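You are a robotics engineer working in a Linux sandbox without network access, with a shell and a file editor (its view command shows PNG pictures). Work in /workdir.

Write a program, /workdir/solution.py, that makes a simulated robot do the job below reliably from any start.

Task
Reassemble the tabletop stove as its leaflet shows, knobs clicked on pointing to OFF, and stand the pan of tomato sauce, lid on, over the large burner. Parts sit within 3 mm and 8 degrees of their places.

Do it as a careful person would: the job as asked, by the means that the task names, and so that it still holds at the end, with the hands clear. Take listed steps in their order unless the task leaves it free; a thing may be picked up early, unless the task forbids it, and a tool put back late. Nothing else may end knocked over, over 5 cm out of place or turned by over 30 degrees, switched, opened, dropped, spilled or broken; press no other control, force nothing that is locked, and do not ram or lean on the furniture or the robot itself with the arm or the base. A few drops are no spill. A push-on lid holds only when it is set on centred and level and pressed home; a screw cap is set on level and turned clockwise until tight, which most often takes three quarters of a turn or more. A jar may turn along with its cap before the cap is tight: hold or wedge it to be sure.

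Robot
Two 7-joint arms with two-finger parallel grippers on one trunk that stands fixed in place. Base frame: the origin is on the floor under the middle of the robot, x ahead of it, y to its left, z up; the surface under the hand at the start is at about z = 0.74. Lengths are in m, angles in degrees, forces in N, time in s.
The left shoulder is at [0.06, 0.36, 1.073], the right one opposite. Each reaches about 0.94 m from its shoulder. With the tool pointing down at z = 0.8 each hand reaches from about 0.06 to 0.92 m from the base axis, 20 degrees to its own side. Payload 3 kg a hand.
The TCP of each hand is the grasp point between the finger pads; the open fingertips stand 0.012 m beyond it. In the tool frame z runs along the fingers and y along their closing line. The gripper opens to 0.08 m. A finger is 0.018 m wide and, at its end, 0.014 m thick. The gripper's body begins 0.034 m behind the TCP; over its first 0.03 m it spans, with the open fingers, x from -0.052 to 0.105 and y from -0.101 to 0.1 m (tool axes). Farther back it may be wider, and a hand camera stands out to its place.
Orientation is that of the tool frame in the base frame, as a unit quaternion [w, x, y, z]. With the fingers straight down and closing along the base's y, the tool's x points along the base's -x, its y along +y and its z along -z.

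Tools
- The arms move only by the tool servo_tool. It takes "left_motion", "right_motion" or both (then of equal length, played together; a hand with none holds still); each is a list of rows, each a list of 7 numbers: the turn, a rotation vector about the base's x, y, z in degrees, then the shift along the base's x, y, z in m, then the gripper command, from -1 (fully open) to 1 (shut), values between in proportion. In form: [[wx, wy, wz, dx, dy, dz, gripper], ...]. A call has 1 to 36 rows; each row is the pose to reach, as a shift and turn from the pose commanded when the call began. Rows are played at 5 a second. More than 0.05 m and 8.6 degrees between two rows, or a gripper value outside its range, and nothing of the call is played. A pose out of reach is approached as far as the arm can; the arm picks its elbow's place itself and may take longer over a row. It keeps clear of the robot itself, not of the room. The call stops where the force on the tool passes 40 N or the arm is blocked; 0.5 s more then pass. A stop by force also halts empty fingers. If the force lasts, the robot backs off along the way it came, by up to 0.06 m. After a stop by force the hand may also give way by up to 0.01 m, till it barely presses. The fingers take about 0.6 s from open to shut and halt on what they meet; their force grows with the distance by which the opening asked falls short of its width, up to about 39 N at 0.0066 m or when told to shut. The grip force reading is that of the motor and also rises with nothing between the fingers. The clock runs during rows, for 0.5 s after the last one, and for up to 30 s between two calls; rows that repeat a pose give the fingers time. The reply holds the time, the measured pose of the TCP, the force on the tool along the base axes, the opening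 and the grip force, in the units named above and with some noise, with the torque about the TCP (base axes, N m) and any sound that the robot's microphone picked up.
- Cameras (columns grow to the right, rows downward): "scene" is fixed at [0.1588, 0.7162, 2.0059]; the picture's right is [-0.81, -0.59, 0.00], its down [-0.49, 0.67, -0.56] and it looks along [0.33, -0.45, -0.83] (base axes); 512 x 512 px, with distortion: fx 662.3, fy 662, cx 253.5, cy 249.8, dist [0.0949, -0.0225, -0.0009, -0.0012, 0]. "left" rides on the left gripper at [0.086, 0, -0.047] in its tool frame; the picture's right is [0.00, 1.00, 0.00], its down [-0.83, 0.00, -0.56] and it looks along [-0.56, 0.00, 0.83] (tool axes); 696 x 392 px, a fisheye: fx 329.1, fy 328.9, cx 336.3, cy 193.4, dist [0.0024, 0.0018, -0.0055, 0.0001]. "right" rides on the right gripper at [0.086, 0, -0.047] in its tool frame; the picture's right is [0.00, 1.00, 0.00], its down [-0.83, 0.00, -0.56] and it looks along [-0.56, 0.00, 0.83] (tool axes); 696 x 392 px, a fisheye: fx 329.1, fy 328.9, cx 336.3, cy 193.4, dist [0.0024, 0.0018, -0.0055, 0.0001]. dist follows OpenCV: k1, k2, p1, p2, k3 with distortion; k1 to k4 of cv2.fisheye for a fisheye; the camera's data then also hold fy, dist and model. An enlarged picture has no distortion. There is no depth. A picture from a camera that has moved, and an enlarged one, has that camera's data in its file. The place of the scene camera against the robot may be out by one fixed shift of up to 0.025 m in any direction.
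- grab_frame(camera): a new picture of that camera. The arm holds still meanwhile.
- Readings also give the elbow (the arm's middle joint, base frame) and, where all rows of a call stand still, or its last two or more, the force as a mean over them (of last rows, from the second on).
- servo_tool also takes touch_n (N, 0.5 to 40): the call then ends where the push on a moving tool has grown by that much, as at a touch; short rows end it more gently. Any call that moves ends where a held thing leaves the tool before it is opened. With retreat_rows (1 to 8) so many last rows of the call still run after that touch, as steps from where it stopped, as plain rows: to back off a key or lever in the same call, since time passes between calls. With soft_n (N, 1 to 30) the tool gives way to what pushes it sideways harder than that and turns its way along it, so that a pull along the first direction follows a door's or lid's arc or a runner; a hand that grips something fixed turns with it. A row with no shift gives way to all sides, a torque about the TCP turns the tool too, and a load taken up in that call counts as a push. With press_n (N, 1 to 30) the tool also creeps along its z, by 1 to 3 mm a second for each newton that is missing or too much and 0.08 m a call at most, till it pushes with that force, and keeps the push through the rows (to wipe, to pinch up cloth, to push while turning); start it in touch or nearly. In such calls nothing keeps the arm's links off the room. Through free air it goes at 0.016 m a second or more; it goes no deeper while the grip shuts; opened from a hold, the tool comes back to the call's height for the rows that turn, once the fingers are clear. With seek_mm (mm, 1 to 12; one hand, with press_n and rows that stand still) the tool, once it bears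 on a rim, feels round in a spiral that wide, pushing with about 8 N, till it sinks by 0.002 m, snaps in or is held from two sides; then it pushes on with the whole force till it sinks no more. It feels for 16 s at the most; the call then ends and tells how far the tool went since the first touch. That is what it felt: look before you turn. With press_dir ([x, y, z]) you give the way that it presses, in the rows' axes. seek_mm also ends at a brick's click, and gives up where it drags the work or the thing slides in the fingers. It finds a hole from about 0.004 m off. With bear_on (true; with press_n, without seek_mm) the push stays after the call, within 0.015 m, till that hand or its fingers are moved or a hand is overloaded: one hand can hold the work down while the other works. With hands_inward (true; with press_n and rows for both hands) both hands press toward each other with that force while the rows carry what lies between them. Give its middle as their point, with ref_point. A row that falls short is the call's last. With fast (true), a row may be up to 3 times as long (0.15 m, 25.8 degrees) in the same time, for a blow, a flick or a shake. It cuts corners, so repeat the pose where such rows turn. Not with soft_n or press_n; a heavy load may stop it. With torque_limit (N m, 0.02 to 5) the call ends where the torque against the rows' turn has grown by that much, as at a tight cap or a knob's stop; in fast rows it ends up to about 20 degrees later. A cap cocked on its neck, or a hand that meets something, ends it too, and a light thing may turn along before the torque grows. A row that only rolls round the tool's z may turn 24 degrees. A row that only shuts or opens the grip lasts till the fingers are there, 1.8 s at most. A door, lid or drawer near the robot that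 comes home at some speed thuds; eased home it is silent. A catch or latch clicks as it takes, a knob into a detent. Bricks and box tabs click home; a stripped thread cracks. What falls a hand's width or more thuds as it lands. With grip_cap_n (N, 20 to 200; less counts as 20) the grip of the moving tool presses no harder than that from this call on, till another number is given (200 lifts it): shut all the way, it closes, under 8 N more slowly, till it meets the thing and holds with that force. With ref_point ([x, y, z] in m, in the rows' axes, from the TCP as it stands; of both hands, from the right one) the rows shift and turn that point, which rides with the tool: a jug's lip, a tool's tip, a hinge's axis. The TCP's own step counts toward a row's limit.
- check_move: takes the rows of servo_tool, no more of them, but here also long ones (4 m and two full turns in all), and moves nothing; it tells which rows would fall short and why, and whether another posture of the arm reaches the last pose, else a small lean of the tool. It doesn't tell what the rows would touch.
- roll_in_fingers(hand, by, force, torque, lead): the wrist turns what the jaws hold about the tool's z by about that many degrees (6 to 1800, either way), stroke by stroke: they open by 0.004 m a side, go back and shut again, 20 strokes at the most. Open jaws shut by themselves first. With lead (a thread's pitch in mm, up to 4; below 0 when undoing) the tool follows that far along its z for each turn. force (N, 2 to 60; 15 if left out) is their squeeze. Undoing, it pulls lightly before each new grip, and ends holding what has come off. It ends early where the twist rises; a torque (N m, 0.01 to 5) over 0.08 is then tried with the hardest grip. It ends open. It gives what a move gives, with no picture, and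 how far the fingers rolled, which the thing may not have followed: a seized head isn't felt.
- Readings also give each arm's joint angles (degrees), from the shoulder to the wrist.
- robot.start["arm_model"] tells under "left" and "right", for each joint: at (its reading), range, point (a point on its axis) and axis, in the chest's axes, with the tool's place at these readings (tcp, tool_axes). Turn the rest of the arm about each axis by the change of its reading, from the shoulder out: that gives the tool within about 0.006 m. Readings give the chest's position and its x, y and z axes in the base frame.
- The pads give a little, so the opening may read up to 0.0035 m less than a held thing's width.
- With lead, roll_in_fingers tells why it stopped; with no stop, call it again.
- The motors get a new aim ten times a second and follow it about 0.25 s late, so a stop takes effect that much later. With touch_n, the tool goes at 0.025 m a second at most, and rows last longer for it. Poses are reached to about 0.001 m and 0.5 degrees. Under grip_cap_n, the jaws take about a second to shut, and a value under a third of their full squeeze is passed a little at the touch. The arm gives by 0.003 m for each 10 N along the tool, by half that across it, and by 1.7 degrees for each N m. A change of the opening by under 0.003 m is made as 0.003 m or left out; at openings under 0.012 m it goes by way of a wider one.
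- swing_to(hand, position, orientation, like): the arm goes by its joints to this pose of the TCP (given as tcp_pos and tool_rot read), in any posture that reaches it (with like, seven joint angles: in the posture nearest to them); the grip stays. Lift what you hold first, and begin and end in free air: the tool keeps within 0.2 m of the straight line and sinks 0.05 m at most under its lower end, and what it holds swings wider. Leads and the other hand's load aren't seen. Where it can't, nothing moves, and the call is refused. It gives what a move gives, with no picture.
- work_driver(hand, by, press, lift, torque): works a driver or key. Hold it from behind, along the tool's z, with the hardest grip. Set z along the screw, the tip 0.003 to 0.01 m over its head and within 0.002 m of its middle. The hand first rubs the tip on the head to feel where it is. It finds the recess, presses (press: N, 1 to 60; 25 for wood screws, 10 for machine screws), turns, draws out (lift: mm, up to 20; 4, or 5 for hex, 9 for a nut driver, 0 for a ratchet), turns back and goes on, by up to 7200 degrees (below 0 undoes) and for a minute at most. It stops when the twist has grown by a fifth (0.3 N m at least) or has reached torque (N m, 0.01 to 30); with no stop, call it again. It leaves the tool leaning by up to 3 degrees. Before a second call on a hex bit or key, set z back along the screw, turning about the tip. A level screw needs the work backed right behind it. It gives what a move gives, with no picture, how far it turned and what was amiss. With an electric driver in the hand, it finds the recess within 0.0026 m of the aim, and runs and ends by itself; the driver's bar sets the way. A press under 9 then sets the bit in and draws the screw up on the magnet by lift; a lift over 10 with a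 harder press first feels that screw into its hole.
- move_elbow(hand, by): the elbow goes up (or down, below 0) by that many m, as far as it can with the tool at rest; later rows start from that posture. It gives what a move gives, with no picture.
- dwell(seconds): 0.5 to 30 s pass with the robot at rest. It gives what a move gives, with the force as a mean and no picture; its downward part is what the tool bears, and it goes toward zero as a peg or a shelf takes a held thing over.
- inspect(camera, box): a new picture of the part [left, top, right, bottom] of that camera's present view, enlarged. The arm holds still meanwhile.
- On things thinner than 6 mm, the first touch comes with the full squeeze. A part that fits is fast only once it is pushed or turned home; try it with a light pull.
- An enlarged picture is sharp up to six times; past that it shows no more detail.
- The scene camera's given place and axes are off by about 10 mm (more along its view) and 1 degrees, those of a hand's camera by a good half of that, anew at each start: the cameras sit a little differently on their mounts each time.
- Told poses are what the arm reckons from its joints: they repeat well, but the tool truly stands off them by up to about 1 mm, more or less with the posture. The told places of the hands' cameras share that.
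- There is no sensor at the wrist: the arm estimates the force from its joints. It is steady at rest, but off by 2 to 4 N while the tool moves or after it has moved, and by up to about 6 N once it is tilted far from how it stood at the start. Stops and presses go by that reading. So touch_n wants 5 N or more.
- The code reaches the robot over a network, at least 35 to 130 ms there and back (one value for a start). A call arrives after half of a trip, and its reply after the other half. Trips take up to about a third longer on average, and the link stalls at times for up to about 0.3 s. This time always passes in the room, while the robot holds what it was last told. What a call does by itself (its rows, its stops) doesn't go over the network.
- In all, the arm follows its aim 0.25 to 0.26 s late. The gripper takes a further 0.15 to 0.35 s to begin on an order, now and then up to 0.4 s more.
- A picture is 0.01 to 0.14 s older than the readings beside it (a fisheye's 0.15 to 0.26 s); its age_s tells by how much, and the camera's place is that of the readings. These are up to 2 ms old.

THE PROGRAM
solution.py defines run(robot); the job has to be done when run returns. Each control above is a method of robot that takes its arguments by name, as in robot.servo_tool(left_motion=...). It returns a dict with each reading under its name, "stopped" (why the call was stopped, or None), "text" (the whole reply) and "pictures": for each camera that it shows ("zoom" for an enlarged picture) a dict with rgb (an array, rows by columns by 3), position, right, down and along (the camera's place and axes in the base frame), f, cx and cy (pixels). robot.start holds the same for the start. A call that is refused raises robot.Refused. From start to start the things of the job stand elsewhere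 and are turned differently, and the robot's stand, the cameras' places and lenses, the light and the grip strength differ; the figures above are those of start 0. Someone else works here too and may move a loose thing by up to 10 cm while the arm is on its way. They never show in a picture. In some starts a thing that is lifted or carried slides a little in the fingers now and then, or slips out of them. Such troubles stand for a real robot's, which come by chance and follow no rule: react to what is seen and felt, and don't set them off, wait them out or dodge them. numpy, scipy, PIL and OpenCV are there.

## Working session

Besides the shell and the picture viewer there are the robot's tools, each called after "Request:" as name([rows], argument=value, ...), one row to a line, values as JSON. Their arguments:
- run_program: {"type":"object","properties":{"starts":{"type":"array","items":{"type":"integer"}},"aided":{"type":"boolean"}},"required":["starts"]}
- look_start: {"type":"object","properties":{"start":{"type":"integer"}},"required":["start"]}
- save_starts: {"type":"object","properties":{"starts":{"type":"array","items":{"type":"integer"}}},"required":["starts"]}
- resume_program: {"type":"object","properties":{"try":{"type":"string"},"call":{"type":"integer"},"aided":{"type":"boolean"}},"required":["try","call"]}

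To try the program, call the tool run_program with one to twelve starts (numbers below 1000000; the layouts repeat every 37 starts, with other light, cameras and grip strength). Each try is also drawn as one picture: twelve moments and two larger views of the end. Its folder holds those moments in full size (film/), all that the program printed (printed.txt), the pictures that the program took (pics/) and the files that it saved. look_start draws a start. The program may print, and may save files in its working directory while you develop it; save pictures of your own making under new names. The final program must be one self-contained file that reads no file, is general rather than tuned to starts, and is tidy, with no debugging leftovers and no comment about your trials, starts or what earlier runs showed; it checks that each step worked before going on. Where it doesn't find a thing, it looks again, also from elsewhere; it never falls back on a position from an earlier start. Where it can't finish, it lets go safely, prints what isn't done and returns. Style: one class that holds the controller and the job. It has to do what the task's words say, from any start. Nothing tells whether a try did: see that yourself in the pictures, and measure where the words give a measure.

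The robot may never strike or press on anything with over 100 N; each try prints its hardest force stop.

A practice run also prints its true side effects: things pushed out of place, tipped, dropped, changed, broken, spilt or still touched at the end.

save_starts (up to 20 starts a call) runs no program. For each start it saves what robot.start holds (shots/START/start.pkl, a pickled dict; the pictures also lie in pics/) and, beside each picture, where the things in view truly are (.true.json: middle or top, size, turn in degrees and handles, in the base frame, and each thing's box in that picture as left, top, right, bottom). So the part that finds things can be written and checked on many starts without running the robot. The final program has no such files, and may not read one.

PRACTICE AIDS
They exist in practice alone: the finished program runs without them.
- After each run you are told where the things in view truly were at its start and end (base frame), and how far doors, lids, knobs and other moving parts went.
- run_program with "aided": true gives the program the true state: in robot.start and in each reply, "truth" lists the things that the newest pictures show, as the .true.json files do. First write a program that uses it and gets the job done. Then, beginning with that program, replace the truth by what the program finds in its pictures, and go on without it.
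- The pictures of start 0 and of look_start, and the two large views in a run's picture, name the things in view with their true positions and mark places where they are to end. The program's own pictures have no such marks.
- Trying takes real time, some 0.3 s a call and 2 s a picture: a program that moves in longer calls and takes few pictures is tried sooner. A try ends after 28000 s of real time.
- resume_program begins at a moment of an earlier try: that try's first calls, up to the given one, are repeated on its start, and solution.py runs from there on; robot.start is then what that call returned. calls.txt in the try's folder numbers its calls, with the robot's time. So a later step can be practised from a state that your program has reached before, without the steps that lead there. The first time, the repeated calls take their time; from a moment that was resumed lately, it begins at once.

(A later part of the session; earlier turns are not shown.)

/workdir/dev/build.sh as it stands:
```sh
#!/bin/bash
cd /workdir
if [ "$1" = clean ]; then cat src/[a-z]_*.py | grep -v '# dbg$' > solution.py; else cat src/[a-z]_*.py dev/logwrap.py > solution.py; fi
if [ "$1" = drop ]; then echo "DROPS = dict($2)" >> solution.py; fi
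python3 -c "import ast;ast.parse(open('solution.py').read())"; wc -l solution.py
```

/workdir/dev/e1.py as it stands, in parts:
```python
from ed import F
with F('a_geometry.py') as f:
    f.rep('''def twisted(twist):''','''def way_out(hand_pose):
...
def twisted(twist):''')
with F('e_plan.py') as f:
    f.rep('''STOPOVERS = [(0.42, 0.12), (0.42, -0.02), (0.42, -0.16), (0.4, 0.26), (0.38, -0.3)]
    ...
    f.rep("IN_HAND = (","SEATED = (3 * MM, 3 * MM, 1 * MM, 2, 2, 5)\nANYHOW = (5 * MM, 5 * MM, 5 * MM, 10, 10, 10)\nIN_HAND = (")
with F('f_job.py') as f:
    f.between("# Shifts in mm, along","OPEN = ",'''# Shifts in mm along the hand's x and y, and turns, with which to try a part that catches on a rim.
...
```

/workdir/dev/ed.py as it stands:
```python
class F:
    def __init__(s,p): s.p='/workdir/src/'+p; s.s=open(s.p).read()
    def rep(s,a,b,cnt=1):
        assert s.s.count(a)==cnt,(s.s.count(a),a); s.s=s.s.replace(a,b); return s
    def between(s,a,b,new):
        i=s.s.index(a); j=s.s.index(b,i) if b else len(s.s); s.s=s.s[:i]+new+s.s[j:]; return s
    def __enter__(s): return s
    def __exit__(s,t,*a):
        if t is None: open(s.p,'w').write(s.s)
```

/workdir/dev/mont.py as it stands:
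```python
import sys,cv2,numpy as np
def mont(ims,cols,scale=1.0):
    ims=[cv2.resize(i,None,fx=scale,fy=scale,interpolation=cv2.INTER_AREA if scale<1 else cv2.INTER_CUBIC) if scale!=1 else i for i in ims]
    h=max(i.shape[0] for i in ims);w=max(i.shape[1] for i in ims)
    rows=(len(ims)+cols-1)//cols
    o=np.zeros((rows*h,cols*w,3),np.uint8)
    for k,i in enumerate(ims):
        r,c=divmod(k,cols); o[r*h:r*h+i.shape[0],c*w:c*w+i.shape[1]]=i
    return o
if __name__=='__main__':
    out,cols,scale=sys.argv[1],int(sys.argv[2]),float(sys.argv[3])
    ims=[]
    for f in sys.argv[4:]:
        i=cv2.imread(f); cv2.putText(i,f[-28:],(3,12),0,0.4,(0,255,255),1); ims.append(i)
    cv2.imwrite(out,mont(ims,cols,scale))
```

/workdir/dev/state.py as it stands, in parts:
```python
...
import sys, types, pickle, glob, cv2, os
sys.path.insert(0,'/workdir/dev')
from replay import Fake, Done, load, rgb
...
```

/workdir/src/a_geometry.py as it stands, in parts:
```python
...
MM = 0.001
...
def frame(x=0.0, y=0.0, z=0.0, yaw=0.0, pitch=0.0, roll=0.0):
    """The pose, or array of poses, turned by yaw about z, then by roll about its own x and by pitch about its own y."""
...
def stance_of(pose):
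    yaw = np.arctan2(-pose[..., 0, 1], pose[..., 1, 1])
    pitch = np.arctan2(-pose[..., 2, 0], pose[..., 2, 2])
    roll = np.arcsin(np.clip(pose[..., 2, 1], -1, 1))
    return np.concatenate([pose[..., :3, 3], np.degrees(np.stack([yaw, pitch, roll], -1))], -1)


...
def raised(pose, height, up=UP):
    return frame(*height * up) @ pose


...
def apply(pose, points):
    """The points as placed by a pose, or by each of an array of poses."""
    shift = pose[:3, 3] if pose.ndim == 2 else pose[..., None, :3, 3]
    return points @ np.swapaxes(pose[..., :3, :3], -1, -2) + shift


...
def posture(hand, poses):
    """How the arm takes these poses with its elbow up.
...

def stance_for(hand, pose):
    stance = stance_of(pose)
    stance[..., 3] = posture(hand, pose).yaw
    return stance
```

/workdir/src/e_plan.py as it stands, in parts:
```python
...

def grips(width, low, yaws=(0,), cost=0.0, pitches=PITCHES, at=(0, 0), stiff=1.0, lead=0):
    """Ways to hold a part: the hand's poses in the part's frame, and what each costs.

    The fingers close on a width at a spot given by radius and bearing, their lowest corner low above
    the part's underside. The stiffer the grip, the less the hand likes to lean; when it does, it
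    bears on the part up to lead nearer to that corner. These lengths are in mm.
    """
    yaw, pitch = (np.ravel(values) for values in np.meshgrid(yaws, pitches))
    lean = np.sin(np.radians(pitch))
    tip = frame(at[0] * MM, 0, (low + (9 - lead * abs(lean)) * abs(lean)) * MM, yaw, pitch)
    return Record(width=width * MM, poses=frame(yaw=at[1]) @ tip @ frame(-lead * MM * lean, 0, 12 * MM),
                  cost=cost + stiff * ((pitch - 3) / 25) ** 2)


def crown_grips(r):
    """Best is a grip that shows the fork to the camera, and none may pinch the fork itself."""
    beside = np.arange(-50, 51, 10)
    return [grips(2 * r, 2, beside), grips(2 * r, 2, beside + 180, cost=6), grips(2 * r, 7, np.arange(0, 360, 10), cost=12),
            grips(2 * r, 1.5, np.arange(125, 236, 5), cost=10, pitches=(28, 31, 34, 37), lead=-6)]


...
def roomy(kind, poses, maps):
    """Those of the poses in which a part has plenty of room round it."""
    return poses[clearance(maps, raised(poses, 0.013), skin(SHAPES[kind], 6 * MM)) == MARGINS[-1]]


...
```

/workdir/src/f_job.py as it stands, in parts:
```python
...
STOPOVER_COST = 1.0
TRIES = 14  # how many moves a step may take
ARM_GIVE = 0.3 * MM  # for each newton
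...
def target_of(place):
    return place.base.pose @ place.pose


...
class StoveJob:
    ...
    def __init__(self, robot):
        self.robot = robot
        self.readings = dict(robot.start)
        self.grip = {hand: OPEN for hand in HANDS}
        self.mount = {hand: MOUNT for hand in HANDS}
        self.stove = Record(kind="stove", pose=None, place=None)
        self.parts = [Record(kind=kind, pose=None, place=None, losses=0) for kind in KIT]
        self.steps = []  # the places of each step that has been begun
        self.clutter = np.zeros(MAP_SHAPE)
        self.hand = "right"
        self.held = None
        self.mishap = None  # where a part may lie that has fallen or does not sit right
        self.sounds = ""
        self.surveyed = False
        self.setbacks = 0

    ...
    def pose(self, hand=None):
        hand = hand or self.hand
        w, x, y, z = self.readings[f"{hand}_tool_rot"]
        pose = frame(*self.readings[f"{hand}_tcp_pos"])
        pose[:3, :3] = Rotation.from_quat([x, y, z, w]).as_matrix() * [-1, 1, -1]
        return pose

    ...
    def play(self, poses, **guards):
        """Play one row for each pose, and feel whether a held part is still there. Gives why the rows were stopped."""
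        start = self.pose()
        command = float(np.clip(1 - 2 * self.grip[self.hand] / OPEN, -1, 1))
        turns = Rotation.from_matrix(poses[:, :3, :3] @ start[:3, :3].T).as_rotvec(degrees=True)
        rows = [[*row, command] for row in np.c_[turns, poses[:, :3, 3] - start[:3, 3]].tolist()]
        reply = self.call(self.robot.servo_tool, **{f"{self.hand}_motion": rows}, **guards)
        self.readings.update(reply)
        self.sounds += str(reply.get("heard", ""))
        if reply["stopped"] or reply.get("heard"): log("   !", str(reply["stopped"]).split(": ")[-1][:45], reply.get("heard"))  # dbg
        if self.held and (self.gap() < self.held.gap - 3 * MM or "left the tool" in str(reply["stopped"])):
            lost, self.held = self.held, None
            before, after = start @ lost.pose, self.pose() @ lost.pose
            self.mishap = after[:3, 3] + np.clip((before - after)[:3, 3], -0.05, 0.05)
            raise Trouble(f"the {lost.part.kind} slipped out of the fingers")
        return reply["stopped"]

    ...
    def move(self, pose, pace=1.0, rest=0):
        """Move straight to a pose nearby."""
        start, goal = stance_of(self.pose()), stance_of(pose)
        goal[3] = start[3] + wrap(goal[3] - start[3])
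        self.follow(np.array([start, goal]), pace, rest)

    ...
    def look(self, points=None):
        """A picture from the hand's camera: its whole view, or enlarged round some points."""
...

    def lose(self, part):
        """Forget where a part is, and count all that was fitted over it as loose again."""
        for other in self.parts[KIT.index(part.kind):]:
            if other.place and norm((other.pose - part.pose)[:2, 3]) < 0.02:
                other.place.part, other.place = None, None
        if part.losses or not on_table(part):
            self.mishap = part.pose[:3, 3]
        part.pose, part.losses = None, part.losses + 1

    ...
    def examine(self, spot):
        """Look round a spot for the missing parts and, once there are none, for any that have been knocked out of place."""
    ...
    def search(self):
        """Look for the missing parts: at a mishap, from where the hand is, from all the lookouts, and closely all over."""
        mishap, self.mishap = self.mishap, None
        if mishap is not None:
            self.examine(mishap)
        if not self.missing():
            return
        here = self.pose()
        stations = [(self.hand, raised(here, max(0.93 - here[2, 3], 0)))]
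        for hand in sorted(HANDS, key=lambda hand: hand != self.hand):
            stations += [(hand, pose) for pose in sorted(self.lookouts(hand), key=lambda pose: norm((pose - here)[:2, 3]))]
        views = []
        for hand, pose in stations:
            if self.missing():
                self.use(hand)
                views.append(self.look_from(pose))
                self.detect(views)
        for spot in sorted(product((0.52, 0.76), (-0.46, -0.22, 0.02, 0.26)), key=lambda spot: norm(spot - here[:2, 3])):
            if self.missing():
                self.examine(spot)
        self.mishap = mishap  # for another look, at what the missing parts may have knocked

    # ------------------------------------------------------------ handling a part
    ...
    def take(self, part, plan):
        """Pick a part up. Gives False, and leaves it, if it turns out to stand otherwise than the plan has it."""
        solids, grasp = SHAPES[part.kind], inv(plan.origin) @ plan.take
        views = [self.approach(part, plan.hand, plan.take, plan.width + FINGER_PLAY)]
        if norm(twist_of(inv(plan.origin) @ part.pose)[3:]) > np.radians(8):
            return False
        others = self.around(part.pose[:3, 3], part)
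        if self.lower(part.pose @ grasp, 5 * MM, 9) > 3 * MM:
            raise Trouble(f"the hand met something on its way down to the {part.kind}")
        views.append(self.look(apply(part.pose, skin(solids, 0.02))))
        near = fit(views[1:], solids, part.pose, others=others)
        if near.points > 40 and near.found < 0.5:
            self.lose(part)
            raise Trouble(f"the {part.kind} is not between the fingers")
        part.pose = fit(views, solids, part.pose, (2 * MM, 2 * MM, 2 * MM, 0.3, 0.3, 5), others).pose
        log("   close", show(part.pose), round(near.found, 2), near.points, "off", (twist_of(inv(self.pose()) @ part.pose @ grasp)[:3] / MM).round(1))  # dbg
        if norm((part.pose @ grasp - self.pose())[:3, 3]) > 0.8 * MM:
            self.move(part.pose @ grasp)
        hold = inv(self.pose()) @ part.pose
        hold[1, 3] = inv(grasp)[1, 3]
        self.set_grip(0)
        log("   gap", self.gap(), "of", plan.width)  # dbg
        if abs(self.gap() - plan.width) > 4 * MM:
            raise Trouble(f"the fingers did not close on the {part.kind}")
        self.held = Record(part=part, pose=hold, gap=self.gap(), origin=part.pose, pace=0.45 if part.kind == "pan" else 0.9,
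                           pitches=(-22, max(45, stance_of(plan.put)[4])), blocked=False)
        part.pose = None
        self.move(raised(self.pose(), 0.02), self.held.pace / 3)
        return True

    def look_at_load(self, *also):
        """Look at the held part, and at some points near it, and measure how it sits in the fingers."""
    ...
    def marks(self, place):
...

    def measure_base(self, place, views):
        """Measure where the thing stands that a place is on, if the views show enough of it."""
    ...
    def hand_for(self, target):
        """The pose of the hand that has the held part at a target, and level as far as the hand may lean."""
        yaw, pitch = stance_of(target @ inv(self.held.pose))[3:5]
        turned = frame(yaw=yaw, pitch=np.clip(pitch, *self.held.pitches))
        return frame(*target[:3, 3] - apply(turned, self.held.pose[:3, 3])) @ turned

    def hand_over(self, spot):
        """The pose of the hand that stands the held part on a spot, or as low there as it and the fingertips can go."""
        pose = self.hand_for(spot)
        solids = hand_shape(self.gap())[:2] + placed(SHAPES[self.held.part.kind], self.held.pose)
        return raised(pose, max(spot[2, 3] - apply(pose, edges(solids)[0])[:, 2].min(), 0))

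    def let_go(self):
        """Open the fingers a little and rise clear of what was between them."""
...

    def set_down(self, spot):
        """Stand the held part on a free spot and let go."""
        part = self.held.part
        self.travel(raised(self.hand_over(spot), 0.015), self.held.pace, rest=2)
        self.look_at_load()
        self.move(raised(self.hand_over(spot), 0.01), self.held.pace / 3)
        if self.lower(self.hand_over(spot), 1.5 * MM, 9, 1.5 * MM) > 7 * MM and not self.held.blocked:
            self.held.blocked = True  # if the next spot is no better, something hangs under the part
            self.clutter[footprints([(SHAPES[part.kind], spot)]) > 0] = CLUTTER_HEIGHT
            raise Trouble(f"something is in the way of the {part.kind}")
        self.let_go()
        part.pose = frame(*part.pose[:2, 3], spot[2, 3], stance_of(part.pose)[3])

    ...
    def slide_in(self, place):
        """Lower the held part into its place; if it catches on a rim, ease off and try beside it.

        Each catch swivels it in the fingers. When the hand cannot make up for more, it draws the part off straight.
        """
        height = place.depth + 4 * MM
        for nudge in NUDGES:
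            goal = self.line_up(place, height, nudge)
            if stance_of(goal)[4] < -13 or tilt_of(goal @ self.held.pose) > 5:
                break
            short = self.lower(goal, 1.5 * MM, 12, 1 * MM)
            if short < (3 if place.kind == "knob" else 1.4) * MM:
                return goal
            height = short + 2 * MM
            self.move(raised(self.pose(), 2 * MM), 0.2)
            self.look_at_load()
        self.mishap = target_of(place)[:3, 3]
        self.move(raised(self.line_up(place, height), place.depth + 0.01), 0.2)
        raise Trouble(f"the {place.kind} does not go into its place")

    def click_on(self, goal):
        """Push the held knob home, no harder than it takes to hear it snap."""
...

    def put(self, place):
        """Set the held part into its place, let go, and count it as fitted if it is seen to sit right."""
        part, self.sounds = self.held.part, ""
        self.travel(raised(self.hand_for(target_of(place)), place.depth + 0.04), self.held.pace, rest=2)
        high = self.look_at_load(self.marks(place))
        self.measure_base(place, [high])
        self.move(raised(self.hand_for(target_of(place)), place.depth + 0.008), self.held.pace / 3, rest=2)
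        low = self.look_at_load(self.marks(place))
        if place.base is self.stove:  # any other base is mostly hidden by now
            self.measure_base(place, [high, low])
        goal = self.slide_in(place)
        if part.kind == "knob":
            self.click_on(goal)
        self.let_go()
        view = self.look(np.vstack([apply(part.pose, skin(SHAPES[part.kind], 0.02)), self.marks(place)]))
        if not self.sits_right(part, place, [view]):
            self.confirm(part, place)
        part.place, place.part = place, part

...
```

```bash
cd /workdir && sed -n '/small crown.*->/,$p' runs/022_start211/dbg.txt | cut -c1-170 | tail -130
```

```text
[434] 864s small crown [803.4 327.3 740.   37.2   0. ] -> stopover left [67. -0.  0.] [ 0.42   0.28   0.754 38.294 -0.     0.   ] 2.5
[437]    above [803.4 327.5 740.2  37.2   0. ] 0.71 261 
[438]    short 0.2 off [-0.6  0.2] push 1.9
[439]    close [803.2 327.5 740.3  37.5   0.1] 0.8 228 off [-0.  -0.5 -0.1]
[440]    gap 0.0389 of 0.04
[445]    hold [-0.1  0.1 -0.1] [ 0.  -0.1 -0.4] 0.77 202
[447]    short 0.2 off [ 0.3 -0.3] push 4.8
[450] 898s small crown [420.3 279.7 740.    8.3   0. ] -> place right [28.  4.  0.] [ 0.641 -0.257  0.821 28.294  3.862 -0.027] 1.5
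[454]    above [418.5 280.6 740.    8.1   0. ] 0.64 266 
[455]    short 0.4 off [0.1 0.6] push 1.3
[456]    close [418.2 281.  740.    8.7   0.4] 0.75 252 off [-0.5 -0.  -0.4]
[457]    gap 0.039 of 0.04
[461]    hold [-0.   0.2  0. ] [ 0.1 -0.5 -0.1] 0.66 236
[461]    base [-0.2  1.1 -0.4] 0.8 218
[463]    hold [-0.1  0.   0.1] [-0.1  0.2  0.1] 0.66 236
[463]    base [-0.2  0.   0.1] 0.7 402
[463] MISTURN
[465]    ! the force on the tool changed by as much as w None
[465]    short 7.9 off [0.5 0.6] push 1.0
[467]    hold [ 1.3  0.  -0.2] [-0.1 11.9  0.6] 0.74 212
[469]    ! the force on the tool changed by as much as w None
[469]    short 7.6 off [1.1 0.6] push -1.9
[471]    hold [ 1.5  0.  -0.3] [-0.  12.8  1.3] 0.73 196
[471] TROUBLE the right arm cannot reach where it should go
[476]    hold [-0.  -0.1 -0.1] [-0. -1. -0.] 0.73 194
[478]    short -0.0 off [0.6 0.4] push 3.5
[497] found lid [ 679.  -450.   739.4    0.     0. ] 0.83 0.61
[497] found large cap [ 805.9 -110.4  739.8   -0.     0. ] 0.84 0.58
[497] found medium cap [ 798.6 -207.4  739.5    0.     0. ] 0.83 0.55
[497] found small crown [421.7 282.9 739.4 -22.3   0. ] 0.79 0.54
[497] found knob [ 561.9 -392.   739.    11.8    0. ] 0.8 0.53
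[497] found small cap [ 798.1 -297.6  739.3    0.     0. ] 0.83 0.52
[497] found knob [ 492.1 -432.2  739.1   -3.9    0. ] 0.79 0.49
[497] found knob [ 669.4 -566.9  740.1   60.5    0. ] 0.78 0.41
[497] found stand [581.4 209.1 740.6  69.7   0. ] 0.85 0.41
[497] found stand [755.4 199.8 740.3  80.3   0. ] 0.87 0.36
[497] found stand [562.4 384.  740.5  84.7   0. ] 0.85 0.34
[497] found pan [ 856.1 -438.2  739.   -96.7    0. ] 0.58 0.2
[497] 979s small crown [421.7 282.9 740.  -22.3   0. ] -> place right [-12.   4.   0.] [ 0.64  -0.256  0.82  18.416  3.848  0.006] 1.7
[501]    above [420.  284.3 739.9 -21.9   0. ] 0.65 268 
[502]    short -0.2 off [ 0.4 -0.3] push -0.9
[503]    close [419.5 283.8 740.  -21.5   0.3] 0.76 255 off [-1.  -0.4  0.2]
[505]    gap 0.0387 of 0.04
[508]    ! the held thing left the tool; the commanded p None
[508] TROUBLE the small crown slipped out of the fingers
[518] located small crown [434.9 236.  740.2 -21.3   0.5] 0.74
[518]    still stand False [ 0.6 -0.3  0.2] 0.1 0.93 1123
[518]    still small crown False [-0.  -0.   0.2] 0.4 0.74 777
[518] 1045s small crown [434.9 236.  740.  -21.3   0. ] -> place right [-11.   4.   0.] [ 0.64  -0.256  0.82  18.416  3.848  0.006] 1.6
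[523]    above [433.1 237.  740.1 -21.1   0. ] 0.66 268 
[524]    short -0.7 off [-0.3  0.1] push -0.2
[525]    close [432.9 236.9 740.1 -20.9   0.3] 0.76 253 off [-0.1 -0.1  0.7]
[526]    gap 0.0387 of 0.04
[530]    hold [-0.1  0.1 -0. ] [ 0.1 -0.2 -0.1] 0.67 230
[530]    base [-0.2 -0.1 -0. ] 0.78 224
[532]    hold [-0.2 -0.   0.1] [-0.   0.1  0.1] 0.65 228
[532]    base [-0.1 -0.   0.1] 0.76 421
[533]    miss [1.2 0.6 4.3] [ 0.1 -0.1  0.5]
[534]    ! the force on the tool changed by as much as w None
[534]    short 25.9 off [1.2 0.9] push -8.0
[536]    hold [-0.1 -0.   0.4] [ 0.4 -2.3 -0.2] 0.68 237
[538]    ! the force on the tool changed by as much as w None
[538]    short 26.5 off [1.2 0.3] push 1.6
[540]    hold [ 0. -0. -0.] [ 0.  -0.1  0. ] 0.67 238
[542]    ! the force on the tool changed by as much as w None
[542]    short 26.6 off [0.4 0.1] push 2.3
[544]    hold [-0. -0. -0.] [-0.  0. -0.] 0.68 238
[546]    ! the force on the tool changed by as much as w None
[546]    short 27.0 off [0.5 0.2] push 1.6
[548]    hold [ 0.  0. -0.] [0.  0.  0.1] 0.67 238
[550]    ! the force on the tool changed by as much as w None
[550]    short 26.8 off [0.5 0.3] push 1.2
[552]    hold [-0. -0.  0.] [-0.  -0.  -0.1] 0.68 238
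[554]    ! the force on the tool changed by as much as w None
[554]    short 26.1 off [0.6 0.5] push 2.0
[556]    hold [ 0.  0. -0.] [-0.  0. -0.] 0.68 238
[558]    ! the force on the tool changed by as much as w None
[558]    short 24.5 off [1.3 0.7] push 1.5
[560]    hold [-0. -0.  0.] [-0. -0.  0.] 0.68 238
[562]    ! the force on the tool changed by as much as w None
[562]    short 13.6 off [ 0.4 -0.5] push 0.9
[564]    hold [-0.  0.  0.] [0. 0. 0.] 0.7 238
[566]    ! the force on the tool changed by as much as w None
[566]    short 13.7 off [ 0.8 -0.1] push 0.8
[568]    hold [-0. -0.  0.] [ 0.  -0.1 -0. ] 0.71 238
[570]    ! the force on the tool changed by as much as w None
[570]    short 13.6 off [0.5 0.7] push 0.3
[572]    hold [ 0. -0. -0.] [-0. -0.  0.] 0.71 238
[574] TROUBLE the small crown does not go into its place
[578]    hold [ 0.1  0.  -0.1] [ 0.   0.  -0.1] 0.77 238
[580]    short -0.1 off [0.7 0.5] push 3.2
[599] found lid [ 678.3 -450.   740.5   -0.     0. ] 0.83 0.62
[599] found knob [ 562.3 -393.1  737.7   12.8    0. ] 0.8 0.51
[599] found knob [ 491.9 -433.3  739.    -3.7    0. ] 0.78 0.48
[599] found large cap [ 806.  -110.3  740.     0.     0. ] 0.79 0.48
[599] found small crown [435.6 235.9 740.    8.8   0. ] 0.77 0.48
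[599] found medium cap [ 798.3 -207.5  739.9    0.     0. ] 0.79 0.46
[599] found small cap [ 798.  -297.5  739.5    0.     0. ] 0.8 0.44
[599] found stand [562.6 384.1 739.8  84.9   0. ] 0.9 0.43
[599] found stand [582.2 208.9 739.8  69.9   0. ] 0.88 0.42
[599] found stand [755.3 199.6 740.   80.3   0. ] 0.9 0.41
[599] found knob [ 668.6 -567.5  739.3   63.9    0. ] 0.74 0.34
[599] found pan [ 854.4 -437.6  741.1  -96.6    0.1] 0.58 0.19
[606]    still knob False [-1.2  0.3 -1. ] 0.5 0.82 332
[606]    still small cap False [ 0.   0.2 -1. ] 1.0 0.83 188
[606]    still medium cap False [ 0.4  0.6 -0.7] 1.1 0.78 234
[606]    still medium crown True [ 1.6  0.1 -0.5] 0.4 0.68 787
[606]    still tube True [1.7 0.5 0.2] 0.3 0.74 87
[606]    still tube True [ 0.2  0.2 -0.3] 0.5 0.41 183
[606] located tube [ 636.4 -257.4  810.6  -52.3   89.3] 0.74
[606] clear tube [ 636.4 -257.4  810.6  -52.3   89.3] 0 inf
[606] TROUBLE there is no way to carry the tube
[608] peak MB 534 cpu 286
```

```bash
cd /workdir && python3 - <<'EOF'
import glob,re
for d in sorted(glob.glob('runs/0[12][0-9]_*/dbg.txt')):
    if d.split('/')[1][:3] in('021','022'): continue
    L=open(d).read().split('\n'); cur=None; seq=[]
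    def flush():
        if cur and len([s for s in seq if s[0]=='s'])>1: print(d.split('/')[1],cur,' '.join(f"{a}{b}" for a,b in seq))
    for l in L:
        m=re.search(r'\d+s (.*?) \[.*-> (\w+)',l)
        if m or 'CHECK' in l or 'TROUBLE' in l:
            flush(); cur=None; seq=[]; based=False
            if m and m.group(2)=='place' and ('crown' in m.group(1)): cur=m.group(1)
        if cur and 'base' in l: based=True
        if cur and based:
            m=re.search(r'short (\S+)',l)
            if m: seq.append(('s',m.group(1)))
            m=re.search(r'hold \[.*?\] \[(.*?)\]',l)
            if m and seq: seq.append(('/',m.group(1).split()[1]))
EOF
cd dev; python3 - <<'EOF'
from lib import *
for hand,xy in (('right',(0.64,-0.26)),('right',(0.6,-0.26)),('right',(0.68,-0.26)),('right',(0.62,-0.11)),('right',(0.6,0.03)),('left',(0.6,0.03)),('left',(0.62,-0.11))):
    for yaw in (-40,0,28,50):
        p=np.arange(0,-30,-1.); s=posture(hand,frame(*xy,0.83,yaw,p)).slack
        print(hand,xy,yaw,p[np.minimum.accumulate(s)>-0.2].min(initial=9),end=' | ')
    print()
EOF
```

```text
014_start2 medium crown s5.9 s6.2 s5.0
014_start3 small crown s17.7 s0.4
014_start7 small crown s22.8 s22.7 s6.2
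015_start20 small crown s2.8 /0.1 s0.1
015_start27 medium crown s2.3 /-3.7 s0.5
015_start31 large crown s3.2 /-0.1 s0.5
015_start5 large crown s2.8 /0. s-0.4
015_start6 large crown s18.0 /1.3 s18.0 /0.9 s0.5
015_start8 large crown s17.4 /0.6 s0.0
015_start8 small crown s2.9 /0.1 s0.3
015_start9 medium crown s2.2 /-5.9 s0.2
016_start20 medium crown s7.2 /-9.3 s6.8 /-13.4 s7.7 /-11.7 s8.4 /-10.1 s18.8 /-0. s20.0 /0. s19.7 /0. s19.5 /0. s19.8 /-0. s19.9 /0.
016_start6 small crown s2.6 /0. s-0.4
017_start101 small crown s17.7 /-0. s17.8 /-0.7 s18.6 /0.8 s0.4
017_start102 medium crown s17.6 /1.5 s17.4 /1. s-0.0
018_start108 large crown s17.1 /-0.5 s0.0
018_start114 large crown s18.4 /0. s0.4
018_start114 medium crown s18.5 /0.8 s0.3
019_start109 large crown s15.7 /10. s0.2
019_start109 small crown s17.2 /2.1 s0.1
020_start168 small crown s16.8 /7.3 s2.6 /0.1 s2.9 /0.1 s0.9
020_start200 small crown s17.1 /-2.6 s0.6
020_start201 small crown s16.6 /5.6 s0.4
020_start202 large crown s17.7 /0.1 s0.4
020_start203 large crown s18.5 /0.1 s17.8 /1.1 s3.3 /0.1 s3.2 /-0. s0.6
020_start204 large crown s18.1 /0.5 s0.3
020_start205 small crown s19.0 /2.1 s1.1
020_start205 medium crown s18.4 /-0.1 s0.5
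020_start206 large crown s17.0 /8.3 s3.0 /0.1 s3.1 /0.1 s0.5
020_start207 large crown s3.0 /-0.1 s-0.0
020_start208 medium crown s16.9 /6.9 s0.0
020_start210 small crown s8.3 /11.4 s7.7 /10.9
right (0.64, -0.26) -40 -29.0 | right (0.64, -0.26) 0 -8.0 | right (0.64, -0.26) 28 -9.0 | right (0.64, -0.26) 50 -13.0 | 
right (0.6, -0.26) -40 -13.0 | right (0.6, -0.26) 0 -6.0 | right (0.6, -0.26) 28 -6.0 | right (0.6, -0.26) 50 -8.0 | 
right (0.68, -0.26) -40 -29.0 | right (0.68, -0.26) 0 -11.0 | right (0.68, -0.26) 28 -11.0 | right (0.68, -0.26) 50 -19.0 | 
right (0.62, -0.11) -40 -29.0 | right (0.62, -0.11) 0 -11.0 | right (0.62, -0.11) 28 -10.0 | right (0.62, -0.11) 50 -11.0 | 
right (0.6, 0.03) -40 -29.0 | right (0.6, 0.03) 0 -21.0 | right (0.6, 0.03) 28 -13.0 | right (0.6, 0.03) 50 -14.0 | 
left (0.6, 0.03) -40 -11.0 | left (0.6, 0.03) 0 -14.0 | left (0.6, 0.03) 28 -29.0 | left (0.6, 0.03) 50 -26.0 | 
left (0.62, -0.11) -40 -18.0 | left (0.62, -0.11) 0 -29.0 | left (0.62, -0.11) 28 -29.0 | left (0.62, -0.11) 50 -29.0 | 
```

```bash
cd /workdir && grep -n "mishap" src/*.py && cat > /tmp/e.py <<'EOF'
import sys; sys.path.insert(0,'/workdir/dev')
from ed import F
with F('a_geometry.py') as f:
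    f.rep('''def stance_for(hand, pose):''','''def least_pitch(hand, pose):
    """How far the arm can lean the hand from a pose toward the side of its camera."""
    *position, yaw, pitch, _ = stance_of(pose)
    pitches = np.arange(pitch, -21, -1)
    return pitches[np.minimum.accumulate(posture(hand, frame(*position, yaw, pitches)).slack) > -0.1].min(initial=pitch)


def stance_for(hand, pose):''')
with F('e_plan.py') as f:
    f.rep('raised(poses, 0.013)','raised(poses, 0.015)')
    f.rep('''    """Best is a grip that shows the fork to the camera, and none may pinch the fork itself."""
    beside = np.arange(-50, 51, 10)
    return [grips(2 * r, 2, beside), grips(2 * r, 2, beside + 180, cost=6),''','''    """Best is a grip that shows the fork to the camera and leaves the wrist some play; none may pinch the fork itself."""
    beside = np.arange(-50, 51, 10)
    return [grips(2 * r, 2, beside, lean=9), grips(2 * r, 2, beside + 180, cost=6),''')
    f.rep('''at=(0, 0), stiff=1.0, lead=0):''','''at=(0, 0), lean=3, stiff=1.0, lead=0):''')
    f.rep('''The stiffer the grip, the less the hand likes to lean; when it does, it
    bears on the part up to lead nearer to that corner. These lengths are in mm.''','''The stiffer the grip, the less the hand likes any pitch but its lean. As it
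    pitches, it bears on the part up to lead nearer to that corner. These lengths are in mm.''')
    f.between('''    lean = np.sin(np.radians(pitch))
    tip =''','''def crown_grips''','''    sine = np.sin(np.radians(pitch))
    tip = frame(at[0] * MM, 0, (low + (9 - lead * abs(sine)) * abs(sine)) * MM, yaw, pitch)
    return Record(width=width * MM, poses=frame(yaw=at[1]) @ tip @ frame(-lead * MM * sine, 0, 12 * MM),
                  cost=cost + stiff * ((pitch - lean) / 25) ** 2)


''')
with F('f_job.py') as f:
    f.rep('TRIES = 14','TRIES = 20')
    f.rep('''        self.mishap = None  # where a part may lie that has fallen or does not sit right''','''        self.mishaps = []  # spots where a part may lie that has fallen or does not sit right''')
    f.rep('''            self.mishap = after[:3, 3] + np.clip((before - after)[:3, 3], -0.05, 0.05)''','''            self.suspect(after[:3, 3] + np.clip((before - after)[:3, 3], -0.05, 0.05))''')
    f.rep('''            self.mishap = part.pose[:3, 3]''','''            self.suspect(part.pose[:3, 3])''')
    f.rep('''    def lose(self, part):''','''    def suspect(self, spot):
        """Note a spot for a closer look."""
        if all(norm((spot - other)[:2]) > 0.06 for other in self.mishaps):
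            self.mishaps.append(spot)

    def lose(self, part):''')
    f.rep('''        """Look for the missing parts: at a mishap, from''','''        """Look for the missing parts: at the mishaps, from''')
    f.rep('''        mishap, self.mishap = self.mishap, None
        if mishap is not None:
            self.examine(mishap)
''','''        mishaps, self.mishaps = self.mishaps, []
        for spot in mishaps:
            self.examine(spot)
''')
    f.rep('''        self.mishap = mishap  # for another look, at what the missing parts may have knocked
''','''        for spot in mishaps:  # for another look, at what the missing parts may have knocked
            self.suspect(spot)
''')
    f.rep('''pitches=(-22, max(45, stance_of(plan.put)[4])), blocked=False)''','''pitches=(least_pitch(plan.hand, plan.put), max(45, stance_of(plan.put)[4])), blocked=False)''')
    f.rep('''        Each catch swivels it in the fingers. When the hand cannot make up for more, it draws the part off straight.
        """
        height = place.depth + 4 * MM
''','''        A catch may swivel it in the fingers. After a large swivel it is drawn off straight, to be taken anew.
        """
        height, pitch = place.depth + 4 * MM, stance_of(self.pose())[4]
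''')
    f.rep('''            if stance_of(goal)[4] < -13 or''','''            if abs(stance_of(goal)[4] - pitch) > 10.5 or''')
    f.rep('''        self.mishap = target_of(place)[:3, 3]
''','')
    f.between('''        high = self.look_at_load(self.marks(place))''','''        self.let_go()
        view = self.look(np.vstack([apply(part.pose''','''        try:
            high = self.look_at_load(self.marks(place))
            self.measure_base(place, [high])
            self.move(raised(self.hand_for(target_of(place)), place.depth + 0.008), self.held.pace / 3, rest=2)
            low = self.look_at_load(self.marks(place))
            if place.base is self.stove:  # any other base is mostly hidden by now
                self.measure_base(place, [high, low])
            goal = self.slide_in(place)
            if part.kind == "knob":
                self.click_on(goal)
        except Trouble:
            self.suspect(target_of(place)[:3, 3])
            raise
''')
EOF
python3 /tmp/e.py && grep -n "mishap\b" src/*.py dev/logwrap.py; dev/build.sh drop "misturn=1"; cat dev/t_smoke.py | head -30
```

```text
src/f_job.py:60:        self.mishap = None  # where a part may lie that has fallen or does not sit right
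src/f_job.py:110:            self.mishap = after[:3, 3] + np.clip((before - after)[:3, 3], -0.05, 0.05)
src/f_job.py:313:            self.mishap = part.pose[:3, 3]
src/f_job.py:346:        """Look for the missing parts: at a mishap, from where the hand is, from all the lookouts, and closely all over."""
src/f_job.py:347:        mishap, self.mishap = self.mishap, None
src/f_job.py:348:        if mishap is not None:
src/f_job.py:349:            self.examine(mishap)
src/f_job.py:365:        self.mishap = mishap  # for another look, at what the missing parts may have knocked
src/f_job.py:503:        self.mishap = target_of(place)[:3, 3]
1779 solution.py
from replay import *
import replay
# smoke test of locate on an old picture pair
st,L=load('runs/015_start20')
V=[view_at(L,i,'left',MOUNT) for i in (130,)]
t0=time.time(); f=locate(V,'large crown',np.array([0.72,0.15,0.78]),[]); print(show(f.pose),f.found,time.time()-t0)
print([ (t['centre'],t['tilt']) for t in L[129][2]['truth'] if 'large burner' in t['name']])
maps=relief([],np.zeros(MAP_SHAPE)); t0=time.time(); print(free_spots('stand',[0,10],frame(0.6,0.3,TABLE),maps)[:,:3,3],time.time()-t0)
for k in GRIPS: t0=time.time(); p=plan_carry(k,frame(0.6,0.2,TABLE),frame(0.6,0,0.8),maps); print(k,p.cost,round(time.time()-t0,2))
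```

Request:
run_program(starts=[211,212], aided=true)

```text
start 211: the program ran to its end; ended at 1301 s after 678 calls; force stops 0; side effects: none; picture: runs/023_start211/film.png
truly, at the start (base frame, m): tabletop stove middle [0.592, -0.12, 0.779], turned -82.0 degrees; mixer tube middle [0.795, 0.097, 0.755], turned -107.0 degrees; large burner crown middle [0.686, 0.35, 0.749], turned -77.0 degrees; large flame cap middle [0.806, -0.111, 0.745], turned -89.0 degrees; pan stand middle [0.582, 0.209, 0.766], turned -110.0 degrees; mixer tube middle [0.758, 0.089, 0.755], turned -120.0 degrees; medium burner crown middle [0.887, 0.319, 0.749], turned -86.0 degrees; medium flame cap middle [0.798, -0.208, 0.745], turned -101.0 degrees; pan stand middle [0.755, 0.2, 0.766], turned -100.0 degrees; mixer tube middle [0.767, -0.006, 0.755], turned -109.0 degrees; small burner crown middle [0.8, 0.325, 0.749], turned -53.0 degrees; small flame cap middle [0.797, -0.299, 0.745], turned -127.0 degrees; pan stand middle [0.562, 0.384, 0.766], turned -95.0 degrees; small sauce pan middle [0.847, -0.493, 0.762], turned -97.0 degrees; pan lid middle [0.677, -0.45, 0.759], turned -90.0 degrees; control knob middle [0.56, -0.393, 0.752], turned -77.0 degrees
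truly, at the end (base frame, m): tabletop stove middle [0.591, -0.119, 0.779], turned -82.0 degrees; large burner crown middle [0.594, 0.028, 0.815], turned -82.0 degrees; large flame cap middle [0.599, 0.029, 0.826], turned -90.0 degrees; pan stand middle [0.641, -0.259, 0.816], turned -82.0 degrees; medium burner crown middle [0.615, -0.117, 0.815], turned -82.0 degrees; medium flame cap middle [0.62, -0.117, 0.826], turned -122.0 degrees; pan stand middle [0.598, 0.028, 0.816], turned -82.0 degrees; small burner crown middle [0.636, -0.26, 0.815], turned -84.0 degrees; small flame cap middle [0.641, -0.26, 0.826], turned -131.0 degrees; pan stand middle [0.619, -0.115, 0.816], turned -81.0 degrees; small sauce pan middle [0.574, 0.077, 0.864], turned 118.0 degrees; pan lid middle [0.601, 0.029, 0.9], turned -91.0 degrees; control knob middle [0.539, -0.273, 0.805], turned -82.0 degrees; control knob middle [0.497, 0.014, 0.805], turned -82.0 degrees; control knob middle [0.518, -0.13, 0.805], turned -82.0 degrees; jar lid middle [0.57, 0.603, 0.747], turned -90.0 degrees
Setback: the large crown does not go into its place.
Setback: the large crown slipped out of the fingers.
Setback: the medium crown does not go into its place.
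Setback: the large cap slipped out of the fingers.
The stove is assembled and the lidded pan stands on it.

start 212: the program ran to its end; ended at 1351 s after 686 calls; force stops 0; side effects: none; picture: runs/023_start212/film.png
truly, at the start (base frame, m): tabletop stove middle [0.594, -0.126, 0.779], turned -84.0 degrees; mixer tube middle [0.8, 0.097, 0.755], turned -54.0 degrees; large burner crown middle [0.723, 0.339, 0.749], turned -82.0 degrees; large flame cap middle [0.773, -0.135, 0.745], turned -95.0 degrees; pan stand middle [0.61, 0.198, 0.766], turned -86.0 degrees; mixer tube middle [0.781, 0.055, 0.755], turned -64.0 degrees; medium burner crown middle [0.925, 0.33, 0.749], turned -159.0 degrees; medium flame cap middle [0.768, -0.226, 0.745], turned -89.0 degrees; pan stand middle [0.834, 0.199, 0.766], turned -82.0 degrees; mixer tube middle [0.807, 0.005, 0.755], turned -98.0 degrees; small burner crown middle [0.824, 0.358, 0.749], turned -43.0 degrees; small flame cap middle [0.819, -0.313, 0.745], turned -85.0 degrees; pan stand middle [0.591, 0.401, 0.766], turned -74.0 degrees; small sauce pan middle [0.817, -0.507, 0.763], turned -91.0 degrees; pan lid middle [0.677, -0.45, 0.759], turned -90.0 degrees; control knob middle [0.533, -0.393, 0.752], turned -72.0 degrees
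truly, at the end (base frame, m): tabletop stove middle [0.594, -0.126, 0.779], turned -84.0 degrees; large burner crown middle [0.604, 0.02, 0.815], turned -84.0 degrees; large flame cap middle [0.608, 0.021, 0.826], turned -88.0 degrees; pan stand middle [0.608, 0.02, 0.816], turned -85.0 degrees; medium burner crown middle [0.617, -0.125, 0.815], turned -85.0 degrees; medium flame cap middle [0.622, -0.125, 0.826], turned -124.0 degrees; pan stand middle [0.638, -0.268, 0.816], turned -85.0 degrees; small burner crown middle [0.632, -0.268, 0.815], turned -84.0 degrees; small flame cap middle [0.636, -0.269, 0.826], turned -89.0 degrees; pan stand middle [0.622, -0.124, 0.816], turned -85.0 degrees; small sauce pan middle [0.585, 0.069, 0.864], turned 115.0 degrees; pan lid middle [0.608, 0.02, 0.9], turned -91.0 degrees; control knob middle [0.521, -0.134, 0.805], turned -84.0 degrees; control knob middle [0.506, 0.011, 0.805], turned -85.0 degrees; control knob middle [0.535, -0.278, 0.805], turned -85.0 degrees; jar lid middle [0.57, 0.603, 0.747], turned -90.0 degrees
Setback: the large crown does not go into its place.
Setback: the small crown does not go into its place.
Setback: the right arm cannot reach where it should go.
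Setback: something has been moved.
Setback: the medium crown slipped out of the fingers.
Setback: the medium crown does not go into its place.
Setback: the knob slipped out of the fingers.
The stove is assembled and the lidded pan stands on it.
```

```bash
cd /workdir && grep -n -B22 -A6 "cannot reach" runs/023_start212/dbg.txt | cut -c1-170; grep -h "peak\|CHECK.*crown" runs/023*/dbg.txt
```

```text
140-[231] 462s small crown [826.6 359.7 740.   46.8   0. ] -> stopover left [-3. -0.  0.] [  0.42    0.18    0.754 -44.459  -0.      0.   ] 2.4
141-[234]    above [827.1 360.2 740.1  46.4   0. ] 0.69 262 
142-[235]    short -0.0 off [0.1 0.1] push -0.8
143-[236]    close [827.1 360.3 739.9  46.5   0.1] 0.77 235 off [-0.1 -0.  -0.2]
144-[237]    gap 0.0394 of 0.04
145-[242]    hold [-0.5 -0.  -0.1] [ 0.   0.1 -1.5] 0.75 215
146-[244]    ! the force on the tool changed by as much as w None
147-[244]    short -0.1 off [ 0.8 -0.1] push 0.8
148-[247] 494s small crown [420.8 179.9 740.    5.3   0. ] -> place right [-5.  8.  0.] [ 0.637 -0.268  0.821 -4.459  7.976 -0.012] 1.4
149-[251]    above [421.3 179.5 740.2   4.9   0. ] 0.76 269 
150-[252]    short 0.6 off [-0.4  0. ] push 0.9
151-[253]    close [421.3 179.6 740.2   5.    0.2] 0.81 256 off [ 0.4  0.1 -0.5]
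152-[254]    gap 0.0388 of 0.04
153-[258]    hold [ 0.5 -0.1 -4.8] [ 0.2 -1.5  0.5] 0.7 241
154-[258]    base [1.  0.3 0.2] 0.85 210
155-[260]    hold [-0.1 -0.   0.1] [0.1 0.1 0.2] 0.69 241
156-[260]    base [-0.1  0.1  0. ] 0.8 408
157-[260] MISTURN
158-[262]    short 5.8 off [ 2.8 -0.1] push 10.3
159-[265]    hold [1.5 0.  0.5] [-0.1 10.9  0.2] 0.73 222
160-[268] TROUBLE the small crown does not go into its place
161-[272]    hold [ 1.1 -0.  -2.5] [-0.1  8.5 -0.1] 0.78 217
162:[272] TROUBLE the right arm cannot reach where it should go
163-[277]    hold [-0.2 -0.   0. ] [0.1 0.  0.1] 0.75 217
164-[279]    short -0.3 off [-0.7  1.3] push 2.8
165-[297] found large cap [ 772.8 -135.5  739.4    0.     0. ] 0.93 0.68
166-[297] found knob [ 474.  -438.8  740.1   -3.4    0. ] 0.92 0.68
167-[297] found knob [ 533.7 -393.1  739.9   17.2    0. ] 0.91 0.67
168-[297] found small cap [ 819.2 -313.6  739.6    0.     0. ] 0.92 0.67
[221]    CHECK large crown [-0.1 -0.   0.1] [-0.   0.3  0.4] 0.65 313
[361]    CHECK medium crown [ 0.4 -0.5 -0.2] [ 0.2  0.2 -0.1] 0.65 269
[422]    CHECK small crown [ 0.2 -1.2 -0.1] [ 0.3  0.3 -2.6] 0.64 234
[678] peak MB 468 cpu 224
[231]    CHECK large crown [ 0.4  0.4 -0.1] [0.3 0.3 0.5] 0.62 315
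[331]    CHECK small crown [-0.1 -0.1  0.1] [ 0.1  0.  -0.1] 0.7 230
[425]    CHECK medium crown [-0.9 -1.2  0.1] [ 0.1  0.1 -0.3] 0.59 273
[686] peak MB 472 cpu 251
```

```bash
cd /workdir && cat > /tmp/e.py <<'EOF'
import sys; sys.path.insert(0,'/workdir/dev')
from ed import F
with F('a_geometry.py') as f:
    f.between('def least_pitch(hand, pose):','def stance_for','')
with F('f_job.py') as f:
    f.rep('''pitches=(least_pitch(plan.hand, plan.put), max(45, stance_of(plan.put)[4])), blocked=False)''','''most_pitch=max(45, stance_of(plan.put)[4]), blocked=False)''')
    f.between('''        turned = frame(yaw=yaw, pitch=np.clip(pitch, *self.held.pitches))''','''    def hand_over''','''        pitch = np.clip(pitch, -20, self.held.most_pitch)
        turned = frame(yaw=yaw, pitch=np.arange(pitch, max(pitch, 0) + 0.5))
        poses = frame(*target[:3, 3]) @ turned @ frame(*-self.held.pose[:3, 3])
        return poses[np.argmax(posture(self.hand, poses).slack > 0)]

''')
EOF
python3 /tmp/e.py && sed -n '/def hand_for/,/def let_go/p' src/f_job.py; dev/build.sh
```

```text
    def hand_for(self, target):
        """The pose of the hand that has the held part at a target, and level as far as the hand may lean."""
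        yaw, pitch = stance_of(target @ inv(self.held.pose))[3:5]
        pitch = np.clip(pitch, -20, self.held.most_pitch)
        turned = frame(yaw=yaw, pitch=np.arange(pitch, max(pitch, 0) + 0.5))
        poses = frame(*target[:3, 3]) @ turned @ frame(*-self.held.pose[:3, 3])
        return poses[np.argmax(posture(self.hand, poses).slack > 0)]

    def hand_over(self, spot):
        """The pose of the hand that stands the held part on a spot, or as low there as it and the fingertips can go."""
        pose = self.hand_for(spot)
        solids = hand_shape(self.gap())[:2] + placed(SHAPES[self.held.part.kind], self.held.pose)
        return raised(pose, max(spot[2, 3] - apply(pose, edges(solids)[0])[:, 2].min(), 0))

    def let_go(self):
1773 solution.py
```

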